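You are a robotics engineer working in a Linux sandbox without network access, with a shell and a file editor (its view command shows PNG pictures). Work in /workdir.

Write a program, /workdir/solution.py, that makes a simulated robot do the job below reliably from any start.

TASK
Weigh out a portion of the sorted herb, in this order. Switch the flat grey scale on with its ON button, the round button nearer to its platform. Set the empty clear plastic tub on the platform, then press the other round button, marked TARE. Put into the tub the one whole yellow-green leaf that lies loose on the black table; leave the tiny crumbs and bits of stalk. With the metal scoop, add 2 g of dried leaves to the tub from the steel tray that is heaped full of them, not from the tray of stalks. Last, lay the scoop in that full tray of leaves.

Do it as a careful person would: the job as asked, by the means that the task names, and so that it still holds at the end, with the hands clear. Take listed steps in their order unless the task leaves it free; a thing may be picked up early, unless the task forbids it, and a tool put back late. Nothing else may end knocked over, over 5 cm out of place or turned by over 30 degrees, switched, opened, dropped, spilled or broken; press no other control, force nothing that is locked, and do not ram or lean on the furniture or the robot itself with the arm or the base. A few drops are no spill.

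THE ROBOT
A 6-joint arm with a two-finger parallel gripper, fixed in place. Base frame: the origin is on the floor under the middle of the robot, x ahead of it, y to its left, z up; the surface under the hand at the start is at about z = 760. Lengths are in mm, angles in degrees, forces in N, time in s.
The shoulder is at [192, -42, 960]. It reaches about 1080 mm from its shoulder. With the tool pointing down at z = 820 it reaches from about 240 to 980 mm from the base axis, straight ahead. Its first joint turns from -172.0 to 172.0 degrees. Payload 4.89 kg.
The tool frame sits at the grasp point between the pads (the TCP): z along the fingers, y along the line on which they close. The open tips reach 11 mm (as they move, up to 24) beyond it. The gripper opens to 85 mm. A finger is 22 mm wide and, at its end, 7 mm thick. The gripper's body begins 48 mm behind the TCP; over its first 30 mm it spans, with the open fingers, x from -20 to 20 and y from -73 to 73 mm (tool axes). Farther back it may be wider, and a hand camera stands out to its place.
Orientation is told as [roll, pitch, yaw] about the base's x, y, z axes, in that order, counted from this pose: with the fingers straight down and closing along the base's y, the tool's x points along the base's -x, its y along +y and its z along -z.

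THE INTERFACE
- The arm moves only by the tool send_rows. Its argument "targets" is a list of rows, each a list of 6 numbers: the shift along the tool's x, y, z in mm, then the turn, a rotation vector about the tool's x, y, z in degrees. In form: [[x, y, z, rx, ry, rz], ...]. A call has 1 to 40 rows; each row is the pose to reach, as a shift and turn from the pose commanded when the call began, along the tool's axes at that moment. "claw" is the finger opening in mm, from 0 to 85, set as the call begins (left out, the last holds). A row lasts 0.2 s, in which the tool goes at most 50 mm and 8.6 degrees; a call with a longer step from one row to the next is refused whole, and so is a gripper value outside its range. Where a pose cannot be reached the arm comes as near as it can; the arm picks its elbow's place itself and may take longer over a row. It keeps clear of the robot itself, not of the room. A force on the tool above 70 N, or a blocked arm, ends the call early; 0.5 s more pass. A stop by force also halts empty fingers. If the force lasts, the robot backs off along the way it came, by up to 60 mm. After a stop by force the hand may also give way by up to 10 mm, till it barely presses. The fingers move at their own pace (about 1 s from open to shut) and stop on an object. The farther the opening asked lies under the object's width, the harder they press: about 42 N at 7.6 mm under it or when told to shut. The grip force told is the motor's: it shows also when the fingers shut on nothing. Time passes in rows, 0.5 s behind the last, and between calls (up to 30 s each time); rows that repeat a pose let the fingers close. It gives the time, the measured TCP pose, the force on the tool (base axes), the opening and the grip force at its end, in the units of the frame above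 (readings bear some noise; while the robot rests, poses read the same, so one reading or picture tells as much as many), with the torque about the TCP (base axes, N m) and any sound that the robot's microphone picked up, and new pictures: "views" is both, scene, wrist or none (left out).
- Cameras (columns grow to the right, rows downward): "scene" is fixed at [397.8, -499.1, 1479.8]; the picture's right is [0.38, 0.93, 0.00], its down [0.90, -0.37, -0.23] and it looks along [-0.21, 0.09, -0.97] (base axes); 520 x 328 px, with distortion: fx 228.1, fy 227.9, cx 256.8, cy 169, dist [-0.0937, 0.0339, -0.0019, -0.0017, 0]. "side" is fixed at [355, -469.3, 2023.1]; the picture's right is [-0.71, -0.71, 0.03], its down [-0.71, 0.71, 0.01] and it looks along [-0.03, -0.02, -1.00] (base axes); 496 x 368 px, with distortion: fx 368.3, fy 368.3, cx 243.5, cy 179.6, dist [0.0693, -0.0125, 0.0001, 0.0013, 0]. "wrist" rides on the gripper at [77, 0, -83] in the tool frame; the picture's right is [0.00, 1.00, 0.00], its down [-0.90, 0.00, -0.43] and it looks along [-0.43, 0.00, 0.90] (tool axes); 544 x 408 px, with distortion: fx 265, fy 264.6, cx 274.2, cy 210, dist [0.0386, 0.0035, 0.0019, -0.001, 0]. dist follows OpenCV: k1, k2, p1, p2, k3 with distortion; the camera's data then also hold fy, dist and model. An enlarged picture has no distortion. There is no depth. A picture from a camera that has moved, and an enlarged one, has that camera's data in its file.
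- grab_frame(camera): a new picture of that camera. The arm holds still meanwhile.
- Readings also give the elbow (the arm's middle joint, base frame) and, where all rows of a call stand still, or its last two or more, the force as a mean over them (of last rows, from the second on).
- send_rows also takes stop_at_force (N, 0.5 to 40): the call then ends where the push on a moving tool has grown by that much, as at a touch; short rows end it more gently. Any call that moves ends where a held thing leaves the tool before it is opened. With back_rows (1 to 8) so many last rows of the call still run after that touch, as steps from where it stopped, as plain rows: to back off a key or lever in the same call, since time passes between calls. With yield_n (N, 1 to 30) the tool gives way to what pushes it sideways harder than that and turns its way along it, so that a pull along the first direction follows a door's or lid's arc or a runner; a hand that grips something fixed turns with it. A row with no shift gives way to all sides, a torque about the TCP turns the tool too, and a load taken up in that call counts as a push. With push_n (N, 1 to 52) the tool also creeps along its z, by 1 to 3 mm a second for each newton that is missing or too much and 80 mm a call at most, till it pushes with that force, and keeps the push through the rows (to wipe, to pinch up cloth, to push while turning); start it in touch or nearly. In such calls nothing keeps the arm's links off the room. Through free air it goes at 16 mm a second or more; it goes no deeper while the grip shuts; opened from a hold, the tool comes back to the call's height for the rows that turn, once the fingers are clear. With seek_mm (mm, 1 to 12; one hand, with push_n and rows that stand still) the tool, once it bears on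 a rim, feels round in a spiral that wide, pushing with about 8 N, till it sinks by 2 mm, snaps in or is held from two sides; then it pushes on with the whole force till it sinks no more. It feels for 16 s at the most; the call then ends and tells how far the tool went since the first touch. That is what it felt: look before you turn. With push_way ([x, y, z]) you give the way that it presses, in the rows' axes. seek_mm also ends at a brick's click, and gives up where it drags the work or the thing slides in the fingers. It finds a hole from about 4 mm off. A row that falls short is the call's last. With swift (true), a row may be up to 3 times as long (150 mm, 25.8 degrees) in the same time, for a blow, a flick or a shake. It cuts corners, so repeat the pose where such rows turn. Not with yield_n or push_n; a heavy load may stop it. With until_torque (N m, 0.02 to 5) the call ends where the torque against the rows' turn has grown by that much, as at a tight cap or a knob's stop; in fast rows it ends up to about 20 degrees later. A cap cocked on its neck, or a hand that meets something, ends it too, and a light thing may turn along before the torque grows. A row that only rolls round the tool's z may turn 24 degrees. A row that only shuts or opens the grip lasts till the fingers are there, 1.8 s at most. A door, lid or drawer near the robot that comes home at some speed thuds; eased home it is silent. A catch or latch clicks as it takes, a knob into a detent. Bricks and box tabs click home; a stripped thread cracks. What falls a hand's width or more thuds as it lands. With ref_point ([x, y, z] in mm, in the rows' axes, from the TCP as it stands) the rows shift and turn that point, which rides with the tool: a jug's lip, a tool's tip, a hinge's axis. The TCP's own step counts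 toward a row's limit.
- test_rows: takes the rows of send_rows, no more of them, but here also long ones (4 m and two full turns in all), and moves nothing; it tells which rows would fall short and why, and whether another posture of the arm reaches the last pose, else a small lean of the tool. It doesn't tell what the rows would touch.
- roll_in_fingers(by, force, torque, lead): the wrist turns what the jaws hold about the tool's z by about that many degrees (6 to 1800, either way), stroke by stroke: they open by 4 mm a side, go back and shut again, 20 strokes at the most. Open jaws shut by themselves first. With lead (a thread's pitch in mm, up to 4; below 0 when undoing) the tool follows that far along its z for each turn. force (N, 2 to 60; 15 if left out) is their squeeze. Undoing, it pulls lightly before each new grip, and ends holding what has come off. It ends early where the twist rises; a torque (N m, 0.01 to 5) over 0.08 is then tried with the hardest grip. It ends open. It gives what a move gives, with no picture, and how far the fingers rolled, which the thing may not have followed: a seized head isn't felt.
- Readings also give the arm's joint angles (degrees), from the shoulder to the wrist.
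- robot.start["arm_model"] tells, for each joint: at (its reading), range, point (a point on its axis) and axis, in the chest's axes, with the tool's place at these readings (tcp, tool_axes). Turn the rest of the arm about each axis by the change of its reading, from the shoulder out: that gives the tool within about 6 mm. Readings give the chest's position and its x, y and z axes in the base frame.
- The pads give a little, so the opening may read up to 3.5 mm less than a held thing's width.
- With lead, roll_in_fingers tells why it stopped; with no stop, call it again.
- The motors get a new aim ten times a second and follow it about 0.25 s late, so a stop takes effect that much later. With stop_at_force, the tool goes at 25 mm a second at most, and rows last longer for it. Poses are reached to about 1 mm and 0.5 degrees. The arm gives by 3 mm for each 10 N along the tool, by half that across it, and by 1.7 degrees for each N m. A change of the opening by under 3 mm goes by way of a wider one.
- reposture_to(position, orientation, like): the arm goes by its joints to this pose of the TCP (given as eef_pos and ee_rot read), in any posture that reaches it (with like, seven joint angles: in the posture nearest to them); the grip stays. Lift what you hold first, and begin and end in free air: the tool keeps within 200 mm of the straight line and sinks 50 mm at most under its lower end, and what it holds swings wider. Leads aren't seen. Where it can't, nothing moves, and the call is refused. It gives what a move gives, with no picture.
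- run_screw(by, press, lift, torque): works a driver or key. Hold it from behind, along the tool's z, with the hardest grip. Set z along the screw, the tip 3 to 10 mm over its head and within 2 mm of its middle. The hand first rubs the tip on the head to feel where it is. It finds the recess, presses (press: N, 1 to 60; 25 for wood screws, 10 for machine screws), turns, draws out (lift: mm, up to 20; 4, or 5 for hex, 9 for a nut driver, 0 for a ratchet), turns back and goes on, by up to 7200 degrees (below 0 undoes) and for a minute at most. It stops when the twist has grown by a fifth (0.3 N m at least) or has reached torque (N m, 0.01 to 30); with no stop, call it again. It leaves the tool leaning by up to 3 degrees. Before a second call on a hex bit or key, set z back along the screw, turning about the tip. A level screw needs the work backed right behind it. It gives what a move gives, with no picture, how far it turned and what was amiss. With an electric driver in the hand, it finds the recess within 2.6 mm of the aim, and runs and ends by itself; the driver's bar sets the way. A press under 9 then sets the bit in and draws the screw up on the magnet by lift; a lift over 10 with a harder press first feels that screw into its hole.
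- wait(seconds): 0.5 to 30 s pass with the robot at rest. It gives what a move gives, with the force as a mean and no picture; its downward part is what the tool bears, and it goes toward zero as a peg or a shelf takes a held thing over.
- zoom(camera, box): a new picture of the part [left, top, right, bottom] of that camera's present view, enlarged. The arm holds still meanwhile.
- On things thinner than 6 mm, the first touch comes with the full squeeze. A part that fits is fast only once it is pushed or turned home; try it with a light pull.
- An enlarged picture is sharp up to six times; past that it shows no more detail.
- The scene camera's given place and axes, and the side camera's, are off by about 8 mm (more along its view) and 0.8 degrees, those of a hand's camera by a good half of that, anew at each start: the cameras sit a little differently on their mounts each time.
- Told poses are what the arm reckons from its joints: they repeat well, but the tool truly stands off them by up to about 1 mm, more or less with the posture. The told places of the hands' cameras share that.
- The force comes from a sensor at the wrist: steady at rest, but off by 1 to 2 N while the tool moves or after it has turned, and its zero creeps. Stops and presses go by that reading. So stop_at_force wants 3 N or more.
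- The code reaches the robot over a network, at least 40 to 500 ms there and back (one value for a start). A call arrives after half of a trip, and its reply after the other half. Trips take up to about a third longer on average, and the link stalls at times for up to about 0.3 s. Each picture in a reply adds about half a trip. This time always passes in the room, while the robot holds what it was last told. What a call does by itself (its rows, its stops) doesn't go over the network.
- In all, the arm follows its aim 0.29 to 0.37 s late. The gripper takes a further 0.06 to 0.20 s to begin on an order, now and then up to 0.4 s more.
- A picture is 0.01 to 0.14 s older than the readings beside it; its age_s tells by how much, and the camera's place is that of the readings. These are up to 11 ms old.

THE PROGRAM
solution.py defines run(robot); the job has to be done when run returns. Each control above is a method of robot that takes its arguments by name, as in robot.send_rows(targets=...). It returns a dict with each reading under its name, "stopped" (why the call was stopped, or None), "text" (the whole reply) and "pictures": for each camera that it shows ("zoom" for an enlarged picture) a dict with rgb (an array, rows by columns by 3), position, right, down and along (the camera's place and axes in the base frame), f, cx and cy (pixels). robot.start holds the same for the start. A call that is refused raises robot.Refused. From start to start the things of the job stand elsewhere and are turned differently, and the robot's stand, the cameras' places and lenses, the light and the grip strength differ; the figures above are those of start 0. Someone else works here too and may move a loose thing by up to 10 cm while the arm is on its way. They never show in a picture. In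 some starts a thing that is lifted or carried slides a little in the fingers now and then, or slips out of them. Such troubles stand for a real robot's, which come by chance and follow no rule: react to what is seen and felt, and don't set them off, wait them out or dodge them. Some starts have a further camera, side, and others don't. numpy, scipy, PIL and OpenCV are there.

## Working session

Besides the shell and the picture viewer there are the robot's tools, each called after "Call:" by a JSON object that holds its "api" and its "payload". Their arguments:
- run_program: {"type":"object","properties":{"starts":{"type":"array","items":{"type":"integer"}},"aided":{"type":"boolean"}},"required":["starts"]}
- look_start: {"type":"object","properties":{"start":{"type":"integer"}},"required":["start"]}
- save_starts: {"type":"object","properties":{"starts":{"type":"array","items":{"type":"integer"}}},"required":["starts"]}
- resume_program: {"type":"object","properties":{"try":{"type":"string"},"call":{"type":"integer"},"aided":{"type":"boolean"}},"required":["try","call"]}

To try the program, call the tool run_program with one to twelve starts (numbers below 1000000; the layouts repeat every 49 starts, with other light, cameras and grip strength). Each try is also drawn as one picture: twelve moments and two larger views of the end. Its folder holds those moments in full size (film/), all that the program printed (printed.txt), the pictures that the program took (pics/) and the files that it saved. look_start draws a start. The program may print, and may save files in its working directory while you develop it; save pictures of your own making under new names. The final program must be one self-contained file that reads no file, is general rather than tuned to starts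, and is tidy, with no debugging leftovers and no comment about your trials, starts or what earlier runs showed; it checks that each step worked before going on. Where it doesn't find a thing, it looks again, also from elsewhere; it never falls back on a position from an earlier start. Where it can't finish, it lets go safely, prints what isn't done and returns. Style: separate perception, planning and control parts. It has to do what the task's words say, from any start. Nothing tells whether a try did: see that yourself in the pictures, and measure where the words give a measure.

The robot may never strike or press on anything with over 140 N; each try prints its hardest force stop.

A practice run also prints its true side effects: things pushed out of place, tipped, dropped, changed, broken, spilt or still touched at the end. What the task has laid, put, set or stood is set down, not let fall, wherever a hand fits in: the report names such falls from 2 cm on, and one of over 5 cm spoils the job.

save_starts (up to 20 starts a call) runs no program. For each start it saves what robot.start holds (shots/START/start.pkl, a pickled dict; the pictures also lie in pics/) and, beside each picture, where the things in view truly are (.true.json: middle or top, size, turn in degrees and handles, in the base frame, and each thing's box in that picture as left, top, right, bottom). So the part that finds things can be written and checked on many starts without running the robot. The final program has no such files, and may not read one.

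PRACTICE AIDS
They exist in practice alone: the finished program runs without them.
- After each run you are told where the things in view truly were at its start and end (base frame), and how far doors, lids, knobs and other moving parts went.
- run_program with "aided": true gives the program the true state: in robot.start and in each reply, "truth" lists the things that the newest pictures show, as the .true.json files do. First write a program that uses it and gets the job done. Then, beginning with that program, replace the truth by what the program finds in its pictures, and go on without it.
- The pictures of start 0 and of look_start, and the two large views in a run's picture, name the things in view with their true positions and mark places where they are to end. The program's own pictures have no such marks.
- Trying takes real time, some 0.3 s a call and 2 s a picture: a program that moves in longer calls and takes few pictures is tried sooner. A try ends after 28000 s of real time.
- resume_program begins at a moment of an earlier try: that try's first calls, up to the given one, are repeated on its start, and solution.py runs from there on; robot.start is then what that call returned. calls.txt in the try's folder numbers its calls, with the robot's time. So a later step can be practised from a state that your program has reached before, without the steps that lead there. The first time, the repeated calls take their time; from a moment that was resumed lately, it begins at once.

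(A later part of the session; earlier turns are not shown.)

Call:
{"api": "run_program", "payload": {"starts": [4,10,12,13,19,22,24,27], "aided": true}}

```text
start 4: the program ran to its end; ended at 151 s after 75 calls; force stops 0; side effects: none; picture: runs/014_start4/film.png
truly, at the start (base frame, mm): scale power button middle [584.0, -265.0, 777.0], slid to -0.0 (shut 0.0, open 2.0); weighing tub middle [503.0, -633.0, 782.0], turned -84.0 degrees; scale platform top [681.0, -250.0, 781.0], turned -90.0 degrees; scale tare button middle [562.0, -265.0, 777.0], slid to -0.0 (shut 0.0, open 2.0); stemmed leaf middle [598.0, -19.0, 763.0], turned 137.0 degrees; tea scoop middle [587.0, 220.0, 777.0], turned 122.0 degrees; herb tray middle [941.0, 44.0, 782.0], turned -90.0 degrees; herb tray top [941.0, 44.0, 763.0], turned -90.0 degrees
truly, at the end (base frame, mm): scale power button middle [584.0, -265.0, 777.0], slid to -0.0 (shut 0.0, open 2.0); weighing tub middle [682.0, -250.0, 803.0], turned 0.0 degrees; scale platform top [681.0, -250.0, 781.0], turned -90.0 degrees; scale tare button middle [562.0, -265.0, 777.0], slid to -0.0 (shut 0.0, open 2.0); stemmed leaf middle [598.0, -19.0, 763.0], turned 137.0 degrees; tea scoop middle [899.0, 21.0, 807.0], turned -92.0 degrees; herb tray middle [941.0, 44.0, 782.0], turned -90.0 degrees; herb tray top [941.0, 44.0, 763.0], turned -90.0 degrees; kitchen scale middle [650.0, -250.0, 770.0], turned -90.0 degrees; stalk end middle [752.0, -152.0, 761.0], turned 60.0 degrees; leaf crumb middle [800.0, -330.0, 761.0], turned -80.0 degrees; leaf crumb middle [752.0, -10.0, 761.0], turned 70.0 degrees; stalk tray middle [966.0, -185.0, 782.0], turned -90.0 degrees; small screw lid middle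 [760.0, -590.0, 767.0], turned -90.0 degrees
truly, parts that move: scale power button slides from 0 (shut) to 2 (open) mm: -0 at the start, -0 to 1.3 on the way, -0 at the end; scale tare button slides from 0 (shut) to 2 (open) mm: -0 at the start, -0 to 1.3 on the way, -0 at the end; syrup pump slides from 0 (shut) to 13 (open) mm: -0 at the start, -0 to -0 on the way, -0 at the end
   stop: stopped in row 8: the force on the tool changed by as much as was asked; the commanded pos [583.1, -264.8, 801.0] [0.1, -0.2, 1.1]
   stop: stopped in row 8: the force on the tool changed by as much as was asked; the commanded pos [610.2, -249.4, 825.3] [-0.2, 0.2, 0.1]
   stop: stopped in row 7: the force on the tool changed by as much as was asked; the commanded pos [561.9, -264.9, 801.2] [0.1, 0.1, 1.7]
   stop: stopped in row 12: the arm was blocked (hand on something outside); the commanded pose is  [894.8, 71.6, 970.9] [0.4, 0.7, 1.8]

start 10: the program ran to its end; ended at 173 s after 78 calls; force stops 0; side effects: none; picture: runs/014_start10/film.png
truly, at the start (base frame, mm): scale power button middle [583.0, -315.0, 777.0], slid to -0.0 (shut 0.0, open 2.0); weighing tub middle [553.0, -627.0, 782.0], turned -128.0 degrees; scale platform top [681.0, -300.0, 781.0], turned -90.0 degrees; scale tare button middle [562.0, -315.0, 777.0], slid to -0.0 (shut 0.0, open 2.0); stemmed leaf middle [622.0, -44.0, 763.0], turned 82.0 degrees; tea scoop middle [615.0, 216.0, 777.0], turned -99.0 degrees; herb tray middle [941.0, -6.0, 782.0], turned -90.0 degrees; herb tray top [941.0, -6.0, 763.0], turned -90.0 degrees; kitchen scale middle [650.0, -300.0, 770.0], turned -90.0 degrees
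truly, at the end (base frame, mm): scale power button middle [583.0, -315.0, 777.0], slid to -0.0 (shut 0.0, open 2.0); weighing tub middle [681.0, -300.0, 803.0], turned -180.0 degrees; scale platform top [681.0, -300.0, 781.0], turned -90.0 degrees; scale tare button middle [562.0, -315.0, 777.0], slid to -0.0 (shut 0.0, open 2.0); stemmed leaf middle [622.0, -44.0, 763.0], turned 82.0 degrees; tea scoop middle [897.0, -29.0, 806.0], turned -89.0 degrees; herb tray middle [941.0, -6.0, 782.0], turned -90.0 degrees; herb tray top [941.0, -6.0, 763.0], turned -90.0 degrees; kitchen scale middle [650.0, -300.0, 770.0], turned -90.0 degrees; stalk end middle [752.0, -202.0, 761.0], turned 60.0 degrees; leaf crumb middle [800.0, -380.0, 761.0], turned -80.0 degrees; leaf crumb middle [752.0, -60.0, 761.0], turned 70.0 degrees; stalk tray middle [966.0, -236.0, 782.0], turned -90.0 degrees; small screw lid middle [760.0, -640.0, 767.0], turned -90.0 degrees
truly, parts that move: scale power button slides from 0 (shut) to 2 (open) mm: -0 at the start, -0 to 1.2 on the way, -0 at the end; scale tare button slides from 0 (shut) to 2 (open) mm: -0 at the start, -0 to 1.2 on the way, -0 at the end; syrup pump slides from 0 (shut) to 13 (open) mm: -0 at the start, -0 to -0 on the way, -0 at the end
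   stop: stopped in row 8: the force on the tool changed by as much as was asked; the commanded pos [583.2, -314.4, 801.3] [-0.4, 0.3, 1.5]
   stop: stopped in row 8: the force on the tool changed by as much as was asked; the commanded pos [610.4, -299.6, 825.9] [0.3, -0.1, 0.8]
   stop: stopped in row 7: the force on the tool changed by as much as was asked; the commanded pos [561.8, -314.5, 801.4] [-0.3, 0.2, 1.7]
   stop: stopped in row 12: the arm was blocked (hand on something outside); the commanded pose is  [893.1, 15.9, 983.0] [0.0, -1.3, -1.8]

start 12: the program crashed; ended at 86 s after 46 calls; force stops 0; side effects: none; picture: runs/014_start12/film.png
truly, at the start (base frame, mm): weighing tub middle [476.0, -575.0, 782.0], turned -5.0 degrees; scale platform top [581.0, -250.0, 781.0], turned -90.0 degrees; stemmed leaf middle [541.0, -86.0, 763.0], turned -44.0 degrees; tea scoop middle [404.0, 55.0, 777.0], turned -164.0 degrees; herb tray middle [841.0, 44.0, 782.0], turned -90.0 degrees; herb tray top [841.0, 44.0, 763.0], turned -90.0 degrees; leaf jar middle [788.0, 291.0, 886.0], turned -78.0 degrees
truly, at the end (base frame, mm): scale power button middle [483.0, -265.0, 777.0], slid to -0.0 (shut 0.0, open 2.0); weighing tub middle [581.0, -250.0, 803.0], turned 0.0 degrees; scale platform top [581.0, -250.0, 781.0], turned -90.0 degrees; scale tare button middle [462.0, -265.0, 777.0], slid to -0.0 (shut 0.0, open 2.0); stemmed leaf middle [541.0, -86.0, 763.0], turned -44.0 degrees; tea scoop middle [404.0, 55.0, 777.0], turned -164.0 degrees; herb tray middle [841.0, 44.0, 782.0], turned -90.0 degrees; herb tray top [841.0, 44.0, 763.0], turned -90.0 degrees; kitchen scale middle [550.0, -250.0, 770.0], turned -90.0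 degrees; leaf crumb middle [700.0, -330.0, 761.0], turned -80.0 degrees; stalk end middle [652.0, -152.0, 761.0], turned 60.0 degrees; small screw lid middle [660.0, -590.0, 767.0], turned -90.0 degrees; leaf crumb middle [672.0, -90.0, 761.0], turned -40.0 degrees; stalk tray middle [866.0, -186.0, 782.0], turned -90.0 degrees; open packing jar middle [725.0, -665.0, 812.0], turned -75.0 degrees; syrup pump middle [903.0, -580.0, 924.0], slid to -0.0 (shut 0.0, open 13.0)
truly, parts that move: scale power button slides from 0 (shut) to 2 (open) mm: -0 at the start, -0 to -0 on the way, -0 at the end; syrup pump slides from 0 (shut) to 13 (open) mm: -0 at the start, -0 to -0 on the way, -0 at the end; scale tare button slides from 0 (shut) to 2 (open) mm: -0 at the start, -0 to -0 on the way, -0 at the end
   stop: stopped in row 7: the force on the tool changed by as much as was asked; the commanded pos [483.2, -265.5, 801.3] [-0.1, -0.2, 1.0]
   stop: stopped in row 8: the force on the tool changed by as much as was asked; the commanded pos [510.3, -250.6, 825.7] [-0.5, 0.3, 0.1]
   stop: stopped in row 7: the force on the tool changed by as much as was asked; the commanded pos [462.0, -265.3, 801.4] [0.1, 1.1, 1.0]
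Traceback (most recent call last):
  File "solution.py", line 333, in run
    go(sp+[0,0,15 if rl else 0],pt,rl,hd=h2,speed=20,spin=5,**({} if s else dict(views='wrist')))
    ~~^^^^^^^^^^^^^^^^^^^^^^^^^^^^^^^^^^^^^^^^^^^^^^^^^^^^^^^^^^^^^^^^^^^^^^^^^^^^^^^^^^^^^^^^^^^
  File "solution.py", line 301, in go
    room=round(a.room(t-R@tip,R))
               ~~~~~~^^^^^^^^^^^
  File "solution.py", line 176, in room
    return self._best_way(np.asarray(position, float), axes)[1]
           ~~~~~~~~~~~~~~^^^^^^^^^^^^^^^^^^^^^^^^^^^^^^^^^^^
  File "solution.py", line 172, in _best_way
    return long_way, rooms[long_way]
                     ~~~~~^^^^^^^^^^
TypeError: list indices must be integers or slices, not numpy.bool

start 13: the program crashed; ended at 92 s after 44 calls; force stops 0; side effects: scoop is still touched; picture: runs/014_start13/film.png
truly, at the start (base frame, mm): scale power button middle [534.0, -315.0, 777.0], slid to -0.0 (shut 0.0, open 2.0); weighing tub middle [446.0, -603.0, 782.0], turned 1.0 degrees; scale platform top [631.0, -300.0, 781.0], turned -90.0 degrees; scale tare button middle [512.0, -315.0, 777.0], slid to -0.0 (shut 0.0, open 2.0); stemmed leaf middle [639.0, 84.0, 763.0], turned -129.0 degrees; tea scoop middle [509.0, 12.0, 777.0], turned -127.0 degrees; herb tray middle [891.0, -6.0, 782.0], turned -90.0 degrees; herb tray top [891.0, -6.0, 763.0], turned -90.0 degrees; kitchen scale middle [600.0, -300.0, 770.0], turned -90.0 degrees
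truly, at the end (base frame, mm): scale power button middle [534.0, -315.0, 777.0], slid to -0.0 (shut 0.0, open 2.0); weighing tub middle [631.0, -300.0, 803.0], turned 0.0 degrees; scale platform top [631.0, -300.0, 781.0], turned -90.0 degrees; scale tare button middle [512.0, -315.0, 777.0], slid to -0.0 (shut 0.0, open 2.0); stemmed leaf middle [639.0, 84.0, 763.0], turned -129.0 degrees; tea scoop middle [674.0, -315.0, 916.0], turned -11.0 degrees; herb tray middle [891.0, -6.0, 782.0], turned -90.0 degrees; herb tray top [891.0, -6.0, 763.0], turned -90.0 degrees; kitchen scale middle [600.0, -300.0, 770.0], turned -90.0 degrees; leaf crumb middle [750.0, -380.0, 761.0], turned -80.0 degrees; stalk tray middle [916.0, -235.0, 782.0], turned -90.0 degrees; small screw lid middle [710.0, -640.0, 767.0], turned -90.0 degrees; syrup pump middle [953.0, -630.0, 924.0], slid to -0.0 (shut 0.0, open 13.0); open packing jar middle [775.0, -715.0, 812.0], turned -75.0 degrees; syrup bottle middle [970.0, -630.0, 826.0], turned -90.0 degrees; ikat cloth middle [1103.0, -340.0, 1099.0], its own corners [[1108.0, 258.0, 770.0], [1103.0, -966.0, 768.0], [1106.0, -980.0, 1422.0], [1106.0, 373.0, 1422.0]], 3% lying open
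truly, parts that move: scale power button slides from 0 (shut) to 2 (open) mm: -0 at the start, -0 to 1.3 on the way, -0 at the end; scale tare button slides from 0 (shut) to 2 (open) mm: -0 at the start, -0 to 1.2 on the way, -0 at the end; syrup pump slides from 0 (shut) to 13 (open) mm: -0 at the start, -0 to -0 on the way, -0 at the end
   stop: stopped in row 8: the force on the tool changed by as much as was asked; the commanded pos [533.0, -315.2, 801.0] [0.3, 0.3, 1.8]
   stop: stopped in row 7: the force on the tool changed by as much as was asked; the commanded pos [560.1, -300.0, 826.0] [0.3, 0.1, 0.3]
   stop: stopped in row 7: the force on the tool changed by as much as was asked; the commanded pos [511.6, -315.2, 801.5] [0.3, 0.0, 0.8]
Traceback (most recent call last):
  File "solution.py", line 333, in run
    go(sp+[0,0,15 if rl else 0],pt,rl,hd=h2,speed=20,spin=5,**({} if s else dict(views='wrist')))
    ~~^^^^^^^^^^^^^^^^^^^^^^^^^^^^^^^^^^^^^^^^^^^^^^^^^^^^^^^^^^^^^^^^^^^^^^^^^^^^^^^^^^^^^^^^^^^
  File "solution.py", line 301, in go
    room=round(a.room(t-R@tip,R))
               ~~~~~~^^^^^^^^^^^
  File "solution.py", line 176, in room
    return self._best_way(np.asarray(position, float), axes)[1]
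           ~~~~~~~~~~~~~~^^^^^^^^^^^^^^^^^^^^^^^^^^^^^^^^^^^
  File "solution.py", line 172, in _best_way
    return long_way, rooms[long_way]
                     ~~~~~^^^^^^^^^^
TypeError: list indices must be integers or slices, not numpy.bool

start 19: the program ran to its end; ended at 164 s after 75 calls; force stops 0; side effects: none; picture: runs/014_start19/film.png
truly, at the start (base frame, mm): weighing tub middle [524.0, -605.0, 782.0], turned -100.0 degrees; scale platform top [631.0, -250.0, 781.0], turned -90.0 degrees; scale tare button middle [512.0, -265.0, 777.0], slid to -0.0 (shut 0.0, open 2.0); stemmed leaf middle [538.0, -29.0, 763.0], turned 157.0 degrees; tea scoop middle [568.0, -108.0, 777.0], turned 7.0 degrees; herb tray middle [891.0, 44.0, 782.0], turned -90.0 degrees; herb tray top [891.0, 44.0, 763.0], turned -90.0 degrees
truly, at the end (base frame, mm): scale power button middle [534.0, -265.0, 777.0], slid to -0.0 (shut 0.0, open 2.0); weighing tub middle [631.0, -250.0, 803.0], turned -180.0 degrees; scale platform top [631.0, -250.0, 781.0], turned -90.0 degrees; scale tare button middle [512.0, -265.0, 777.0], slid to -0.0 (shut 0.0, open 2.0); stemmed leaf middle [538.0, -29.0, 763.0], turned 157.0 degrees; tea scoop middle [841.0, 20.0, 804.0], turned -92.0 degrees; herb tray middle [891.0, 44.0, 782.0], turned -90.0 degrees; herb tray top [891.0, 44.0, 763.0], turned -90.0 degrees; kitchen scale middle [600.0, -250.0, 770.0], turned -90.0 degrees; stalk end middle [702.0, -152.0, 761.0], turned 60.0 degrees; leaf crumb middle [750.0, -330.0, 761.0], turned -80.0 degrees; leaf crumb middle [702.0, -10.0, 761.0], turned 70.0 degrees; stalk tray middle [916.0, -185.0, 782.0], turned -90.0 degrees; small screw lid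 middle [710.0, -590.0, 767.0], turned -90.0 degrees
truly, parts that move: scale tare button slides from 0 (shut) to 2 (open) mm: -0 at the start, -0 to 1.3 on the way, -0 at the end; scale power button slides from 0 (shut) to 2 (open) mm: -0 at the start, -0 to -0 on the way, -0 at the end; syrup pump slides from 0 (shut) to 13 (open) mm: -0 at the start, -0 to -0 on the way, -0 at the end
   stop: stopped in row 7: the force on the tool changed by as much as was asked; the commanded pos [532.8, -265.1, 801.5] [0.1, 0.4, 1.6]
   stop: stopped in row 8: the force on the tool changed by as much as was asked; the commanded pos [560.4, -250.5, 825.6] [-0.3, 0.3, 0.5]
   stop: stopped in row 7: the force on the tool changed by as much as was asked; the commanded pos [512.3, -265.4, 801.5] [-0.1, 0.1, 1.2]

start 22: the program ran to its end; ended at 138 s after 72 calls; force stops 0; side effects: none; picture: runs/014_start22/film.png
truly, at the start (base frame, mm): scale power button middle [534.0, -265.0, 777.0], slid to -0.0 (shut 0.0, open 2.0); weighing tub middle [482.0, -581.0, 782.0], turned 112.0 degrees; scale platform top [631.0, -250.0, 781.0], turned -90.0 degrees; scale tare button middle [512.0, -265.0, 777.0], slid to -0.0 (shut 0.0, open 2.0); stemmed leaf middle [653.0, -80.0, 763.0], turned -109.0 degrees; tea scoop middle [461.0, 58.0, 777.0], turned -3.0 degrees; herb tray middle [891.0, 44.0, 782.0], turned -90.0 degrees; herb tray top [891.0, 44.0, 763.0], turned -90.0 degrees; kitchen scale middle [600.0, -250.0, 770.0], turned -90.0 degrees
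truly, at the end (base frame, mm): scale power button middle [534.0, -265.0, 777.0], slid to -0.0 (shut 0.0, open 2.0); weighing tub middle [631.0, -250.0, 803.0], turned 180.0 degrees; scale platform top [631.0, -250.0, 781.0], turned -90.0 degrees; scale tare button middle [512.0, -265.0, 777.0], slid to -0.0 (shut 0.0, open 2.0); stemmed leaf middle [653.0, -80.0, 763.0], turned -109.0 degrees; tea scoop middle [841.0, 20.0, 804.0], turned -91.0 degrees; herb tray middle [891.0, 44.0, 782.0], turned -90.0 degrees; herb tray top [891.0, 44.0, 763.0], turned -90.0 degrees; kitchen scale middle [600.0, -250.0, 770.0], turned -90.0 degrees; stalk end middle [702.0, -152.0, 761.0], turned 60.0 degrees; leaf crumb middle [750.0, -330.0, 761.0], turned -80.0 degrees; leaf crumb middle [702.0, -10.0, 761.0], turned 70.0 degrees; stalk tray middle [916.0, -185.0, 782.0], turned -90.0 degrees; small screw lid middle [710.0, -590.0, 767.0], turned -90.0 degrees
truly, parts that move: scale power button slides from 0 (shut) to 2 (open) mm: -0 at the start, -0 to 1.2 on the way, -0 at the end; scale tare button slides from 0 (shut) to 2 (open) mm: -0 at the start, -0 to 1.3 on the way, -0 at the end; syrup pump slides from 0 (shut) to 13 (open) mm: -0 at the start, -0 to -0 on the way, -0 at the end
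   stop: stopped in row 7: the force on the tool changed by as much as was asked; the commanded pos [533.1, -265.2, 801.5] [-0.1, 0.4, 1.5]
   stop: stopped in row 7: the force on the tool changed by as much as was asked; the commanded pos [560.2, -249.7, 825.5] [0.7, -0.3, 0.1]
   stop: stopped in row 7: the force on the tool changed by as much as was asked; the commanded pos [512.0, -264.7, 801.4] [0.0, -0.4, 1.5]

start 24: the program ran to its end; ended at 139 s after 75 calls; force stops 0; side effects: none; picture: runs/014_start24/film.png
truly, at the start (base frame, mm): weighing tub middle [473.0, -590.0, 782.0], turned 159.0 degrees; scale platform top [631.0, -250.0, 781.0], turned -90.0 degrees; stemmed leaf middle [452.0, -25.0, 763.0], turned 55.0 degrees; tea scoop middle [561.0, 22.0, 777.0], turned 107.0 degrees; herb tray middle [891.0, 44.0, 782.0], turned -90.0 degrees; herb tray top [891.0, 44.0, 763.0], turned -90.0 degrees; leaf jar middle [838.0, 291.0, 886.0], turned -78.0 degrees
truly, at the end (base frame, mm): scale power button middle [534.0, -265.0, 777.0], slid to -0.0 (shut 0.0, open 2.0); weighing tub middle [632.0, -250.0, 803.0], turned 180.0 degrees; scale platform top [631.0, -250.0, 781.0], turned -90.0 degrees; scale tare button middle [512.0, -265.0, 777.0], slid to -0.0 (shut 0.0, open 2.0); stemmed leaf middle [452.0, -25.0, 763.0], turned 55.0 degrees; tea scoop middle [841.0, 21.0, 808.0], turned -91.0 degrees; herb tray middle [891.0, 45.0, 782.0], turned -91.0 degrees; herb tray top [891.0, 45.0, 763.0], turned -91.0 degrees; kitchen scale middle [600.0, -250.0, 770.0], turned -90.0 degrees; leaf crumb middle [750.0, -330.0, 761.0], turned -80.0 degrees; leaf crumb middle [702.0, -10.0, 761.0], turned 70.0 degrees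; stalk tray middle [916.0, -185.0, 782.0], turned -90.0 degrees; small screw lid middle [710.0, -590.0, 767.0], turned -90.0 degrees
truly, parts that move: scale power button slides from 0 (shut) to 2 (open) mm: -0 at the start, -0 to -0 on the way, -0 at the end; scale tare button slides from 0 (shut) to 2 (open) mm: -0 at the start, -0 to -0 on the way, -0 at the end; syrup pump slides from 0 (shut) to 13 (open) mm: -0 at the start, -0 to -0 on the way, -0 at the end
   stop: stopped in row 8: the force on the tool changed by as much as was asked; the commanded pos [532.8, -265.8, 800.7] [0.2, -0.5, 0.7]
   stop: stopped in row 7: the force on the tool changed by as much as was asked; the commanded pos [560.3, -250.0, 825.9] [0.3, -0.2, 0.4]
   stop: stopped in row 8: the force on the tool changed by as much as was asked; the commanded pos [511.9, -265.2, 800.8] [0.1, -0.1, 1.5]

start 27: the program ran to its end; ended at 140 s after 69 calls; force stops 0; side effects: none; picture: runs/014_start27/film.png
truly, at the start (base frame, mm): scale power button middle [533.0, -265.0, 777.0], slid to -0.0 (shut 0.0, open 2.0); weighing tub middle [467.0, -607.0, 782.0], turned 74.0 degrees; scale platform top [631.0, -250.0, 781.0], turned -90.0 degrees; scale tare button middle [512.0, -265.0, 777.0], slid to -0.0 (shut 0.0, open 2.0); stemmed leaf middle [509.0, 163.0, 763.0], turned -38.0 degrees; tea scoop middle [565.0, -13.0, 777.0], turned -93.0 degrees; herb tray middle [891.0, 44.0, 782.0], turned -90.0 degrees; herb tray top [891.0, 44.0, 763.0], turned -90.0 degrees; kitchen scale middle [600.0, -250.0, 770.0], turned -90.0 degrees; stalk end middle [702.0, -152.0, 761.0], turned 60.0 degrees; stalk end middle [689.0, 41.0, 761.0], turned -55.0 degrees
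truly, at the end (base frame, mm): scale power button middle [533.0, -265.0, 777.0], slid to -0.0 (shut 0.0, open 2.0); weighing tub middle [629.0, -250.0, 803.0], turned 0.0 degrees; scale platform top [631.0, -250.0, 781.0], turned -90.0 degrees; scale tare button middle [512.0, -265.0, 777.0], slid to -0.0 (shut 0.0, open 2.0); stemmed leaf middle [509.0, 163.0, 763.0], turned -38.0 degrees; tea scoop middle [842.0, 20.0, 807.0], turned -90.0 degrees; herb tray middle [891.0, 44.0, 782.0], turned -91.0 degrees; herb tray top [891.0, 44.0, 763.0], turned -91.0 degrees; kitchen scale middle [600.0, -250.0, 770.0], turned -90.0 degrees; stalk end middle [702.0, -152.0, 761.0], turned 60.0 degrees; leaf crumb middle [750.0, -330.0, 761.0], turned -80.0 degrees; leaf crumb middle [702.0, -10.0, 761.0], turned 70.0 degrees; stalk tray middle [916.0, -186.0, 782.0], turned -90.0 degrees; small screw lid middle [710.0, -590.0, 767.0], turned -90.0 degrees
truly, parts that move: scale power button slides from 0 (shut) to 2 (open) mm: -0 at the start, -0 to 1.4 on the way, -0 at the end; scale tare button slides from 0 (shut) to 2 (open) mm: -0 at the start, -0 to 1.3 on the way, -0 at the end; syrup pump slides from 0 (shut) to 13 (open) mm: -0 at the start, -0 to -0 on the way, -0 at the end
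   stop: stopped in row 7: the force on the tool changed by as much as was asked; the commanded pos [533.3, -265.3, 801.1] [0.5, 0.1, 1.8]
   stop: stopped in row 7: the force on the tool changed by as much as was asked; the commanded pos [512.6, -265.1, 801.1] [0.1, -0.3, 1.4]
```

```bash
cd /workdir && ls && cat src/a_geometry.py src/d_control.py
```

```text
dev
pics
runs
shots
solution.py
src
start0
tools
view
"""Weighs out 2 g of dried herb: scale on, tub on it, tare, one leaf, scooped leaves, scoop into the tray.

Lengths are in mm, angles in degrees, forces in N and masses in g, all in the robot's base frame.
"""
from dataclasses import dataclass, field, replace

import cv2
import numpy as np
from scipy.optimize import least_squares
from scipy.spatial.transform import Rotation

# ======================================================================================================
# Geometry
# ======================================================================================================

TABLE_Z = 760.0
UP = np.array([0.0, 0.0, 1.0])
TOOL_DOWN = np.diag([-1.0, 1.0, -1.0])
LENS_IN_TOOL = np.array([77.0, 0.0, -83.0])
LENS_SLANT = 25.5


class StepFailed(Exception):
    """A step of the job could not be brought to its end."""


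def turn(axes, degrees):
    return Rotation.from_euler(axes, degrees, degrees=True).as_matrix()


def wrap(angle, period=360.0):
    return (angle + period / 2) % period - period / 2


def toward(heading):
    return np.array([np.cos(np.radians(heading)), np.sin(np.radians(heading)), 0.0])


def heading_of(vector):
    return float(np.degrees(np.arctan2(vector[1], vector[0])))


def tool_axes(heading, lean=0.0, roll=0.0):
    """Tool pointing down with its camera side toward `heading`; `lean` swings the fingertips that way."""
    return turn("z", heading + 180) @ TOOL_DOWN @ turn("y", lean) @ turn("x", roll)


def pose_of(reply):
    return np.array(reply["eef_pos"], float), turn("xyz", reply["ee_rot"]) @ TOOL_DOWN


@dataclass
class Place:
    """Where an upright thing stands: its origin, its heading and how well it matched its model."""
    x: float
    y: float
    z: float
    yaw: float
    score: float = 0.0

    @property
    def origin(self):
        return np.array([self.x, self.y, self.z])

    def at(self, local):
        return np.asarray(local, float) @ turn("z", self.yaw).T + self.origin

    def local(self, point):
        return (np.asarray(point, float) - self.origin) @ turn("z", self.yaw)

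    def distance(self, other):
        return float(np.hypot(self.x - other.x, self.y - other.y))


# ======================================================================================================
# Control
# ======================================================================================================

class Kinematics:
    """The arm's joints, from the model that the robot tells at the start."""

    def __init__(self, start):
        model = start["arm_model"]
        self.used = [k for k, axis in enumerate(model["axis"]) if np.linalg.norm(axis) > 0.5]
        chest, axes = np.array(start["chest position"]), np.array(start["chest axes"])
        self.points = np.array(model["point"])[self.used] @ axes + chest
        self.axes = np.array(model["axis"])[self.used] @ axes
        self.limits = np.array(model["range"])[self.used]
        self.rest = np.array(model["at"])[self.used]
        self.tcp = np.array(model["tcp"]) @ axes + chest
        self.tool = Rotation.from_matrix((np.array(model["tool_axes"]) @ axes).T).as_matrix()

    def forward(self, joints):
        spin, shift, points, axes = np.eye(3), np.zeros(3), [], []
        for point, axis, angle in zip(self.points, self.axes, np.radians(joints - self.rest)):
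            points.append(spin @ point + shift)
            axes.append(spin @ axis)
            step = cv2.Rodrigues(axis * angle)[0]
            spin, shift = spin @ step, shift + spin @ (point - step @ point)
        return spin @ self.tcp + shift, spin @ self.tool, np.array(points), np.array(axes)

    def follow(self, joints, poses):
        """Joint angles at the end of a path, and its least room to a joint limit (negative: out of reach)."""
        room = np.inf
        for position, axes in poses:
            for _ in range(12):
                tcp, tool, pivots, spins = self.forward(joints)
                error = np.r_[position - tcp, 300 * cv2.Rodrigues(axes @ tool.T)[0].ravel()]
                if np.linalg.norm(error) < 0.5:
                    break
                jacobian = np.vstack([np.cross(spins, tcp - pivots).T, 300 * spins.T])
                step = np.linalg.solve(jacobian.T @ jacobian + 25 * np.eye(len(joints)), jacobian.T @ error)
                joints = joints + np.clip(np.degrees(step), -15, 15)
            else:
                room = min(room, -np.linalg.norm(error))
            room = min(room, np.min(joints - self.limits[:, 0]), np.min(self.limits[:, 1] - joints))
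        return joints, room


class Dropped(Exception):
    """What the fingers held has left them."""


class Arm:
    """Moves the tool between poses in the base frame and keeps track of the commanded pose."""

    MAX_ROWS = 40

    def __init__(self, robot):
        self.robot = robot
        self.kinematics = Kinematics(robot.start)
        self.reply = robot.start
        self.position, self.axes = pose_of(robot.start)

    @property
    def joints(self):
        return np.array(self.reply["joint angles"], float)[self.kinematics.used]

    @property
    def width(self):
        return self.reply["width"]

    def _line(self, position, axes, speed, spin, pivot=(0, 0, 0), long_way=False, ease=False):
        """Poses from the present one to the given one; the point `pivot` of the tool goes straight."""
        relative = Rotation.from_matrix(axes @ self.axes.T).as_quat()
        twist = wrap(2 * np.degrees(np.arctan2(relative[2], relative[3])))
        swing = Rotation.from_matrix(turn("z", -twist) @ axes @ self.axes.T).as_rotvec()
        if long_way:
            twist -= np.copysign(360.0, twist)
        begin, end = self.position + self.axes @ pivot, position + axes @ pivot
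        angle = np.hypot(twist, np.degrees(np.linalg.norm(swing)))
        way = np.linalg.norm(end - begin) + np.radians(angle) * np.linalg.norm(pivot)
        count = max(1, int(np.ceil(max(way / speed, angle / spin) * (np.pi / 2 if ease else 1))))
        parts = np.arange(1, count + 1) / count
        poses = []
        for part in (1 - np.cos(np.pi * parts)) / 2 if ease else parts:
            now = turn("z", twist * part) @ Rotation.from_rotvec(swing * part).as_matrix() @ self.axes
            poses.append((begin + (end - begin) * part - now @ pivot, now))
        return poses

    def _best_way(self, position, axes, pivot=(0, 0, 0)):
        """Whether to turn the long way round, and the room that the joints have on the better way."""
        rooms = []
        for long_way in (False, True):
            if long_way and np.trace(axes.T @ self.axes) > 2.9:
                break
            path = self._line(position, axes, 80, 15, pivot, long_way)
            rooms.append(self.kinematics.follow(self.joints, path)[1])
            if rooms[-1] > 0:
                break
        long_way = rooms[-1] > 0 and len(rooms) == 2
        return long_way, rooms[long_way]

    def room(self, position, axes):
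        """How far the joints stay from their limits on the way to a pose; negative if it is out of reach."""
        return self._best_way(np.asarray(position, float), axes)[1]

    def send(self, poses, views=None, **options):
        """Runs through the poses; returns whether it got to the last one."""
        for first in range(0, len(poses), self.MAX_ROWS):
            batch = poses[first:first + self.MAX_ROWS]
            rows = [np.r_[self.axes.T @ (position - self.position),
                          Rotation.from_matrix(self.axes.T @ axes).as_rotvec(degrees=True)].tolist()
                    for position, axes in batch]
            if views and first + self.MAX_ROWS >= len(poses):
                options["views"] = views
            self.reply = self.robot.send_rows(targets=rows, **options)
            if self.reply["stopped"]:
                self._after_stop([(self.position, self.axes)] + batch)
                return False
            self.position, self.axes = batch[-1]
        self._mend_drift()
        return True

    def _after_stop(self, path):
        why = self.reply["stopped"]
        self.position, self.axes = pose_of(self.reply)
        if "left the tool" in why:
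            raise Dropped()
        if "row's line" in why:
            nearest = []
            for (begin, _), (end, axes) in zip(path, path[1:]):
                step = end - begin
                point = begin + step * np.clip((self.position - begin) @ step / max(step @ step, 1e-9), 0, 1)
                nearest.append((np.linalg.norm(point - self.position), point, axes))
            _, self.position, self.axes = min(nearest, key=lambda entry: entry[0])

    def _mend_drift(self):
        position, axes = pose_of(self.reply)
        astray = np.linalg.norm(position - self.position) > 2 or np.trace(axes.T @ self.axes) < 2.9997
        if astray and np.linalg.norm(self.reply["wrist_force"][:2]) < 4 and abs(self.reply["wrist_force"][2]) < 4:
            self.position, self.axes = position, axes

    def move(self, position, axes=None, speed=45.0, spin=8.0, pivot=(0, 0, 0), ease=False, **options):
        """Goes to a pose at `speed` mm and `spin` degrees a row; returns whether it got there."""
        position, axes = np.asarray(position, float), self.axes if axes is None else axes
        long_way, _ = self._best_way(position, axes, pivot)
        return self.send(self._line(position, axes, speed, spin, pivot, long_way, ease), **options)

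    def shift(self, offset, **options):
        return self.move(self.position + offset, **options)

    def touch(self, offset, force, speed=2.0):
        """Moves slowly by at most `offset`; returns whether the tool met something."""
        return not self.shift(offset, speed=speed, stop_at_force=force)

    def grip(self, opening):
        self.send([(self.position, self.axes)] * 2, claw=opening)
        return self.width

    def pause(self, seconds):
        self.reply = self.robot.wait(seconds=seconds)

    def heard(self, sound):
        return any(line.startswith("heard") and sound in line for line in self.reply["text"].splitlines())
```

```bash
cd /workdir && cat dev/aid.py dev/e12.py; ls runs/014_start4; cat tools/mont.py
```

```text
import pickle, time
class Spy:
    def __init__(s,robot):
        s.r=robot; s.start=robot.start; s.Refused=robot.Refused; s.T={}; s.note(robot.start); s.n=0
    def note(s,r):
        for t in r.get('truth') or []: s.T[t['name']+('_top' if 'top' in t else '')]=t
        return r
    def __getattr__(s,k):
        def f(**kw):
            s.n+=1; r=s.note(getattr(s.r,k)(**kw))
            if r.get('stopped'): print('   stop:',r['stopped'][:90],r['eef_pos'],r['wrist_force'])
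            return r
        return f
def brief(a,t=''):
    r=a.reply; print(t,r['time_s'],r['eef_pos'],r['ee_rot'],'F',r['wrist_force'],'w',r['width'],r['gripper_force'],r.get('heard',''))
def lookpose(at,heading,dist,lean=25.5):
    R=tool_axes(heading,lean); return np.array(at)-R@np.array([-.43,0,.903])*dist-R@LENS_IN_TOOL,R
def boxat(robot,a,pt,half):
    p=a.reply['pictures']['wrist']; d=np.array(pt)-p['position']; z=d@p['along']
    u=p['cx']+p['f']*(d@p['right'])/z; v=p['cy']+p['f']*(d@p['down'])/z; h=half*p['f']/z
    b=[max(0,u-h*4/3),max(0,v-h),min(544,u+h*4/3),min(408,v+h)]
    return robot.zoom(camera='wrist',box=[int(x) for x in b])
LOG=open('log.txt','w')
def log(*a):
    LOG.write(' '.join(str(x) for x in a)+'\n'); LOG.flush()
def fixedzoom(robot,cam,pt,half):
    p=robot.start['pictures'][cam]; d=np.array(pt)-p['position']; z=d@p['along']
    x,y=d@p['right']/z,d@p['down']/z; r2=x*x+y*y; k=1+p['dist'][0]*r2+p['dist'][1]*r2*r2
    u=p['cx']+p['f']*x*k; v=p['cy']+p['f']*y*k; h=half*p['f']/z; H,W=p['rgb'].shape[:2]
    return robot.zoom(camera=cam,box=[int(t) for t in (max(0,u-h*1.3),max(0,v-h),min(W,u+h*1.3),min(H,v+h))])
def keep(name,r,cam):
    cv2.imwrite(name+'.png',r['pictures'][cam]['rgb'][...,::-1])
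def prelim(robot,a,T,L=12):
    top=np.array(T['scale platform_top']['top']); ty=T['scale platform_top']['yaw']+90
    S=Place(*top[:2],760,ty)
    a.move([*a.position[:2],1050])
    def press(b):
        a.move(b+[0,0,110],tool_axes(ty+90),claw=0); a.move(b+[0,0,30]); a.touch([0,0,-15],6); a.shift([0,0,110])
    press(S.at([-98,-15,19]))
    tub=np.array(T['weighing tub']['centre']); yaw=T['weighing tub']['yaw']
    n=yaw if abs(wrap(yaw-ty-180))<90 else yaw+180
    g=tub+toward(n)*70; g[2]=805
    R=tool_axes(n-90,0,-13)
    a.move(g+[0,0,120],R,claw=36); a.move(g-R[:,2]*40); a.move(g,speed=10); a.grip(0)
    a.shift([0,0,80],speed=15)
    Rz=turn('z',wrap(ty+180-n)); g2=top+toward(ty+180)*71; g2[2]=805+21
    a.move(g2+[0,0,59],Rz@R,speed=30); a.move(g2+[0,0,10],speed=15); a.touch([0,0,-16],3)
    a.grip(30); a.shift(-a.axes[:,2]*60,speed=15); a.shift([0,0,50])
    press(S.at([-119,-15,19]))
    sc=T['tea scoop']; c=np.array(sc['centre']); c[2]=760; dr=wrap(sc['yaw']+180)
    R=tool_axes(dr,L); h=c-toward(dr)*44+[0,0,27.5]
    a.move(h+[0,0,130],R,claw=36); a.move(h+[0,0,30]); a.move(h,speed=10,stop_at_force=5); a.grip(24)
    a.shift(toward(dr)*10,speed=2); a.grip(0); a.shift([0,0,130],speed=15)
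    a.move(S.at([150,250,170]),tool_axes(ty+90,L),speed=35,spin=7,views='wrist')
    return S,ty
def run(robot):
    robot=Spy(robot); a=Arm(robot); T=robot.T; L=12
    mode={328:0,579:1,522:2,462:3,271:4,494:5,516:6,555:7}[int(robot.start['eef_pos'][0])]
    robot.grab_frame(camera='side')
    S,ty=prelim(robot,a,T); Y=Place(*S.at([260,294,0])[:2],760,ty)
    G=turn('x',-12)@tool_axes(0,L); tip=G.T@np.array([116.5,0,-21])
    def go(t,pitch,roll=0,hd=90,**kw):
        R=turn('z',ty+hd)@turn('y',pitch)@turn('x',roll)@G
        room=round(a.room(t-R@tip,R))
        a.move(t-R@tip,R,pivot=tip,**kw)
        log(S.local(t).round(),pitch,roll,room,a.width,a.reply['joint angles'],a.reply['time_s'])
    def shake(d,n=3,**kw):
        p,R=a.position,a.axes
        a.send([(p+np.array(d)*s,R) for s in [1,-1]*n+[0]],swift=True,**kw)
    n=[0]
    def snap(tag):
        n[0]+=1; keep(f'w{n[0]:02d}_{tag}',a.reply,'wrist'); keep(f'z{n[0]:02d}_{tag}',fixedzoom(robot,'scene',S.at([-30,0,50]),120),'zoom')
    x=-50; stroke=(70,70,70,70,70,70,45,45)[mode]
    go(Y.at([x,-60,110]),35,speed=30,spin=6)
    go(Y.at([x,-60,40]),35,speed=20)
    go(Y.at([x,-45,11]),35,speed=5,stop_at_force=8)
    go(Y.at([x,-45+stroke,11]),30,speed=8)
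    go(Y.at([x,-35+stroke,50]),0,speed=6,spin=3)
    go(Y.at([x,50,150]),-40,speed=20,spin=6)
    shake(toward(ty+90)*20)
    go(Y.at([x,50,140]),-10,speed=20,spin=6)
    hd=125
    go(S.at([0,0,130]),-10,hd=hd,speed=35,spin=6,ease=True,views='wrist'); snap('in')
    sp=S.at([0,0,72])
    go(S.at([0,0,85]),30,hd=hd,speed=25,spin=7)
    plan={0:[(p,0,0) for p in (45,55,65,75,85,95)]+[(95,0,s) for s in (10,20,30,40)],
          1:[(40,0,s) for s in (10,20,30)]+[(p,0,20) for p in (50,60,70,80,90)]+[(90,0,30)],
          2:[(30,r,0) for r in (40,60,75,90)]+[(p,90,0) for p in (45,60)]+[(60,90,s) for s in (10,20,30)],
          3:[(50,r,0) for r in (-30,-60,-90,-110)]+[(50,-110,s) for s in (10,20,30)],
          4:[(p,0,10) for p in (45,55,65,75,85,95)]+[(95,0,s) for s in (20,30)],
          5:[(p,45,15) for p in (35,45,55,65,75,85)]+[(85,45,30)],
          6:[(p,0,0) for p in (60,80,95)]+[(95,0,s) for s in (10,15,20,25,30,40)],
          7:[(p,0,25) for p in (40,50,60,70,80,90)]}[mode]
    for pt,rl,s in plan:
        h2=hd if rl==0 else 90 if rl>0 else 170
        go(sp+[0,0,15 if rl else 0],pt,rl,hd=h2,speed=20,spin=5,**({} if s else dict(views='wrist')))
        if s:
            d=a.axes[:,2].copy(); d[2]=0; d/=np.linalg.norm(d)
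            shake(d*s/2,views='wrist')
        snap(f'{pt}_{rl}_{s}')
    go(S.at([0,0,130]),10,hd=hd,speed=25,spin=7)
    go(Y.at([x,50,140]),0,speed=35,spin=6,views='wrist'); snap('out')
    keep('final_side',fixedzoom(robot,'side',S.at([-30,0,30]),130),'zoom')
    go(Y.at([x,30,70]),80,speed=25,spin=7); shake(toward(ty+90)*15)
    go(Y.at([x,60,45]),5,speed=25,spin=7); a.grip(35); a.shift([0,0,150])
    R=tool_axes(ty+180,25.5); a.move(S.at([-30,0,260])-R@LENS_IN_TOOL,R,claw=85,views='wrist'); keep('final_wrist',a.reply,'wrist')
    keep('final_zoom',boxat(robot,a,S.at([-30,0,25]),105),'zoom')
calls.txt
film
film.png
final_side.png
final_wrist.png
final_zoom.png
log.txt
pics
printed.txt
solution.py
w01_in.png
w02_45_0_0.png
w03_55_0_0.png
w04_65_0_0.png
w05_75_0_0.png
w06_85_0_0.png
w07_95_0_0.png
w08_95_0_10.png
w09_95_0_20.png
w10_95_0_30.png
w11_95_0_40.png
w12_out.png
z01_in.png
z02_45_0_0.png
z03_55_0_0.png
z04_65_0_0.png
z05_75_0_0.png
z06_85_0_0.png
z07_95_0_0.png
z08_95_0_10.png
z09_95_0_20.png
z10_95_0_30.png
z11_95_0_40.png
z12_out.png
import sys,cv2,numpy as np
def mont(files,cols,out,scale=1.0,labels=None):
    ims=[cv2.imread(f) if isinstance(f,str) else f for f in files]
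    h=max(i.shape[0] for i in ims); w=max(i.shape[1] for i in ims)
    rows=(len(ims)+cols-1)//cols
    M=np.zeros((rows*h,cols*w,3),np.uint8)
    for k,i in enumerate(ims):
        i=i.copy()
        lab=labels[k] if labels else (files[k][-28:] if isinstance(files[k],str) else str(k))
        cv2.putText(i,lab,(3,14),0,0.45,(0,255,255),1)
        M[(k//cols)*h:(k//cols)*h+i.shape[0],(k%cols)*w:(k%cols)*w+i.shape[1]]=i
    if scale!=1: M=cv2.resize(M,None,fx=scale,fy=scale,interpolation=cv2.INTER_AREA if scale<1 else cv2.INTER_CUBIC)
    cv2.imwrite(out,M)
if __name__=='__main__':
    mont(sys.argv[4:],int(sys.argv[1]),sys.argv[3],float(sys.argv[2]))
```

```bash
cd /workdir && for s in 4 10 19 22 24 27; do python3 tools/mont.py 4 0.75 view/r14_${s}_z.png runs/014_start$s/z*.png; python3 tools/mont.py 4 0.7 view/r14_${s}_w.png runs/014_start$s/w*.png; done; python3 tools/mont.py 3 0.9 view/r14_final.png runs/014_start{4,10,19,22,24,27}/final_zoom.png; python3 -c "
import cv2
print(cv2.imread('view/r14_4_z.png').shape, cv2.imread('view/r14_final.png').shape)"
```

```text
(736, 1560, 3) (738, 1469, 3)
```

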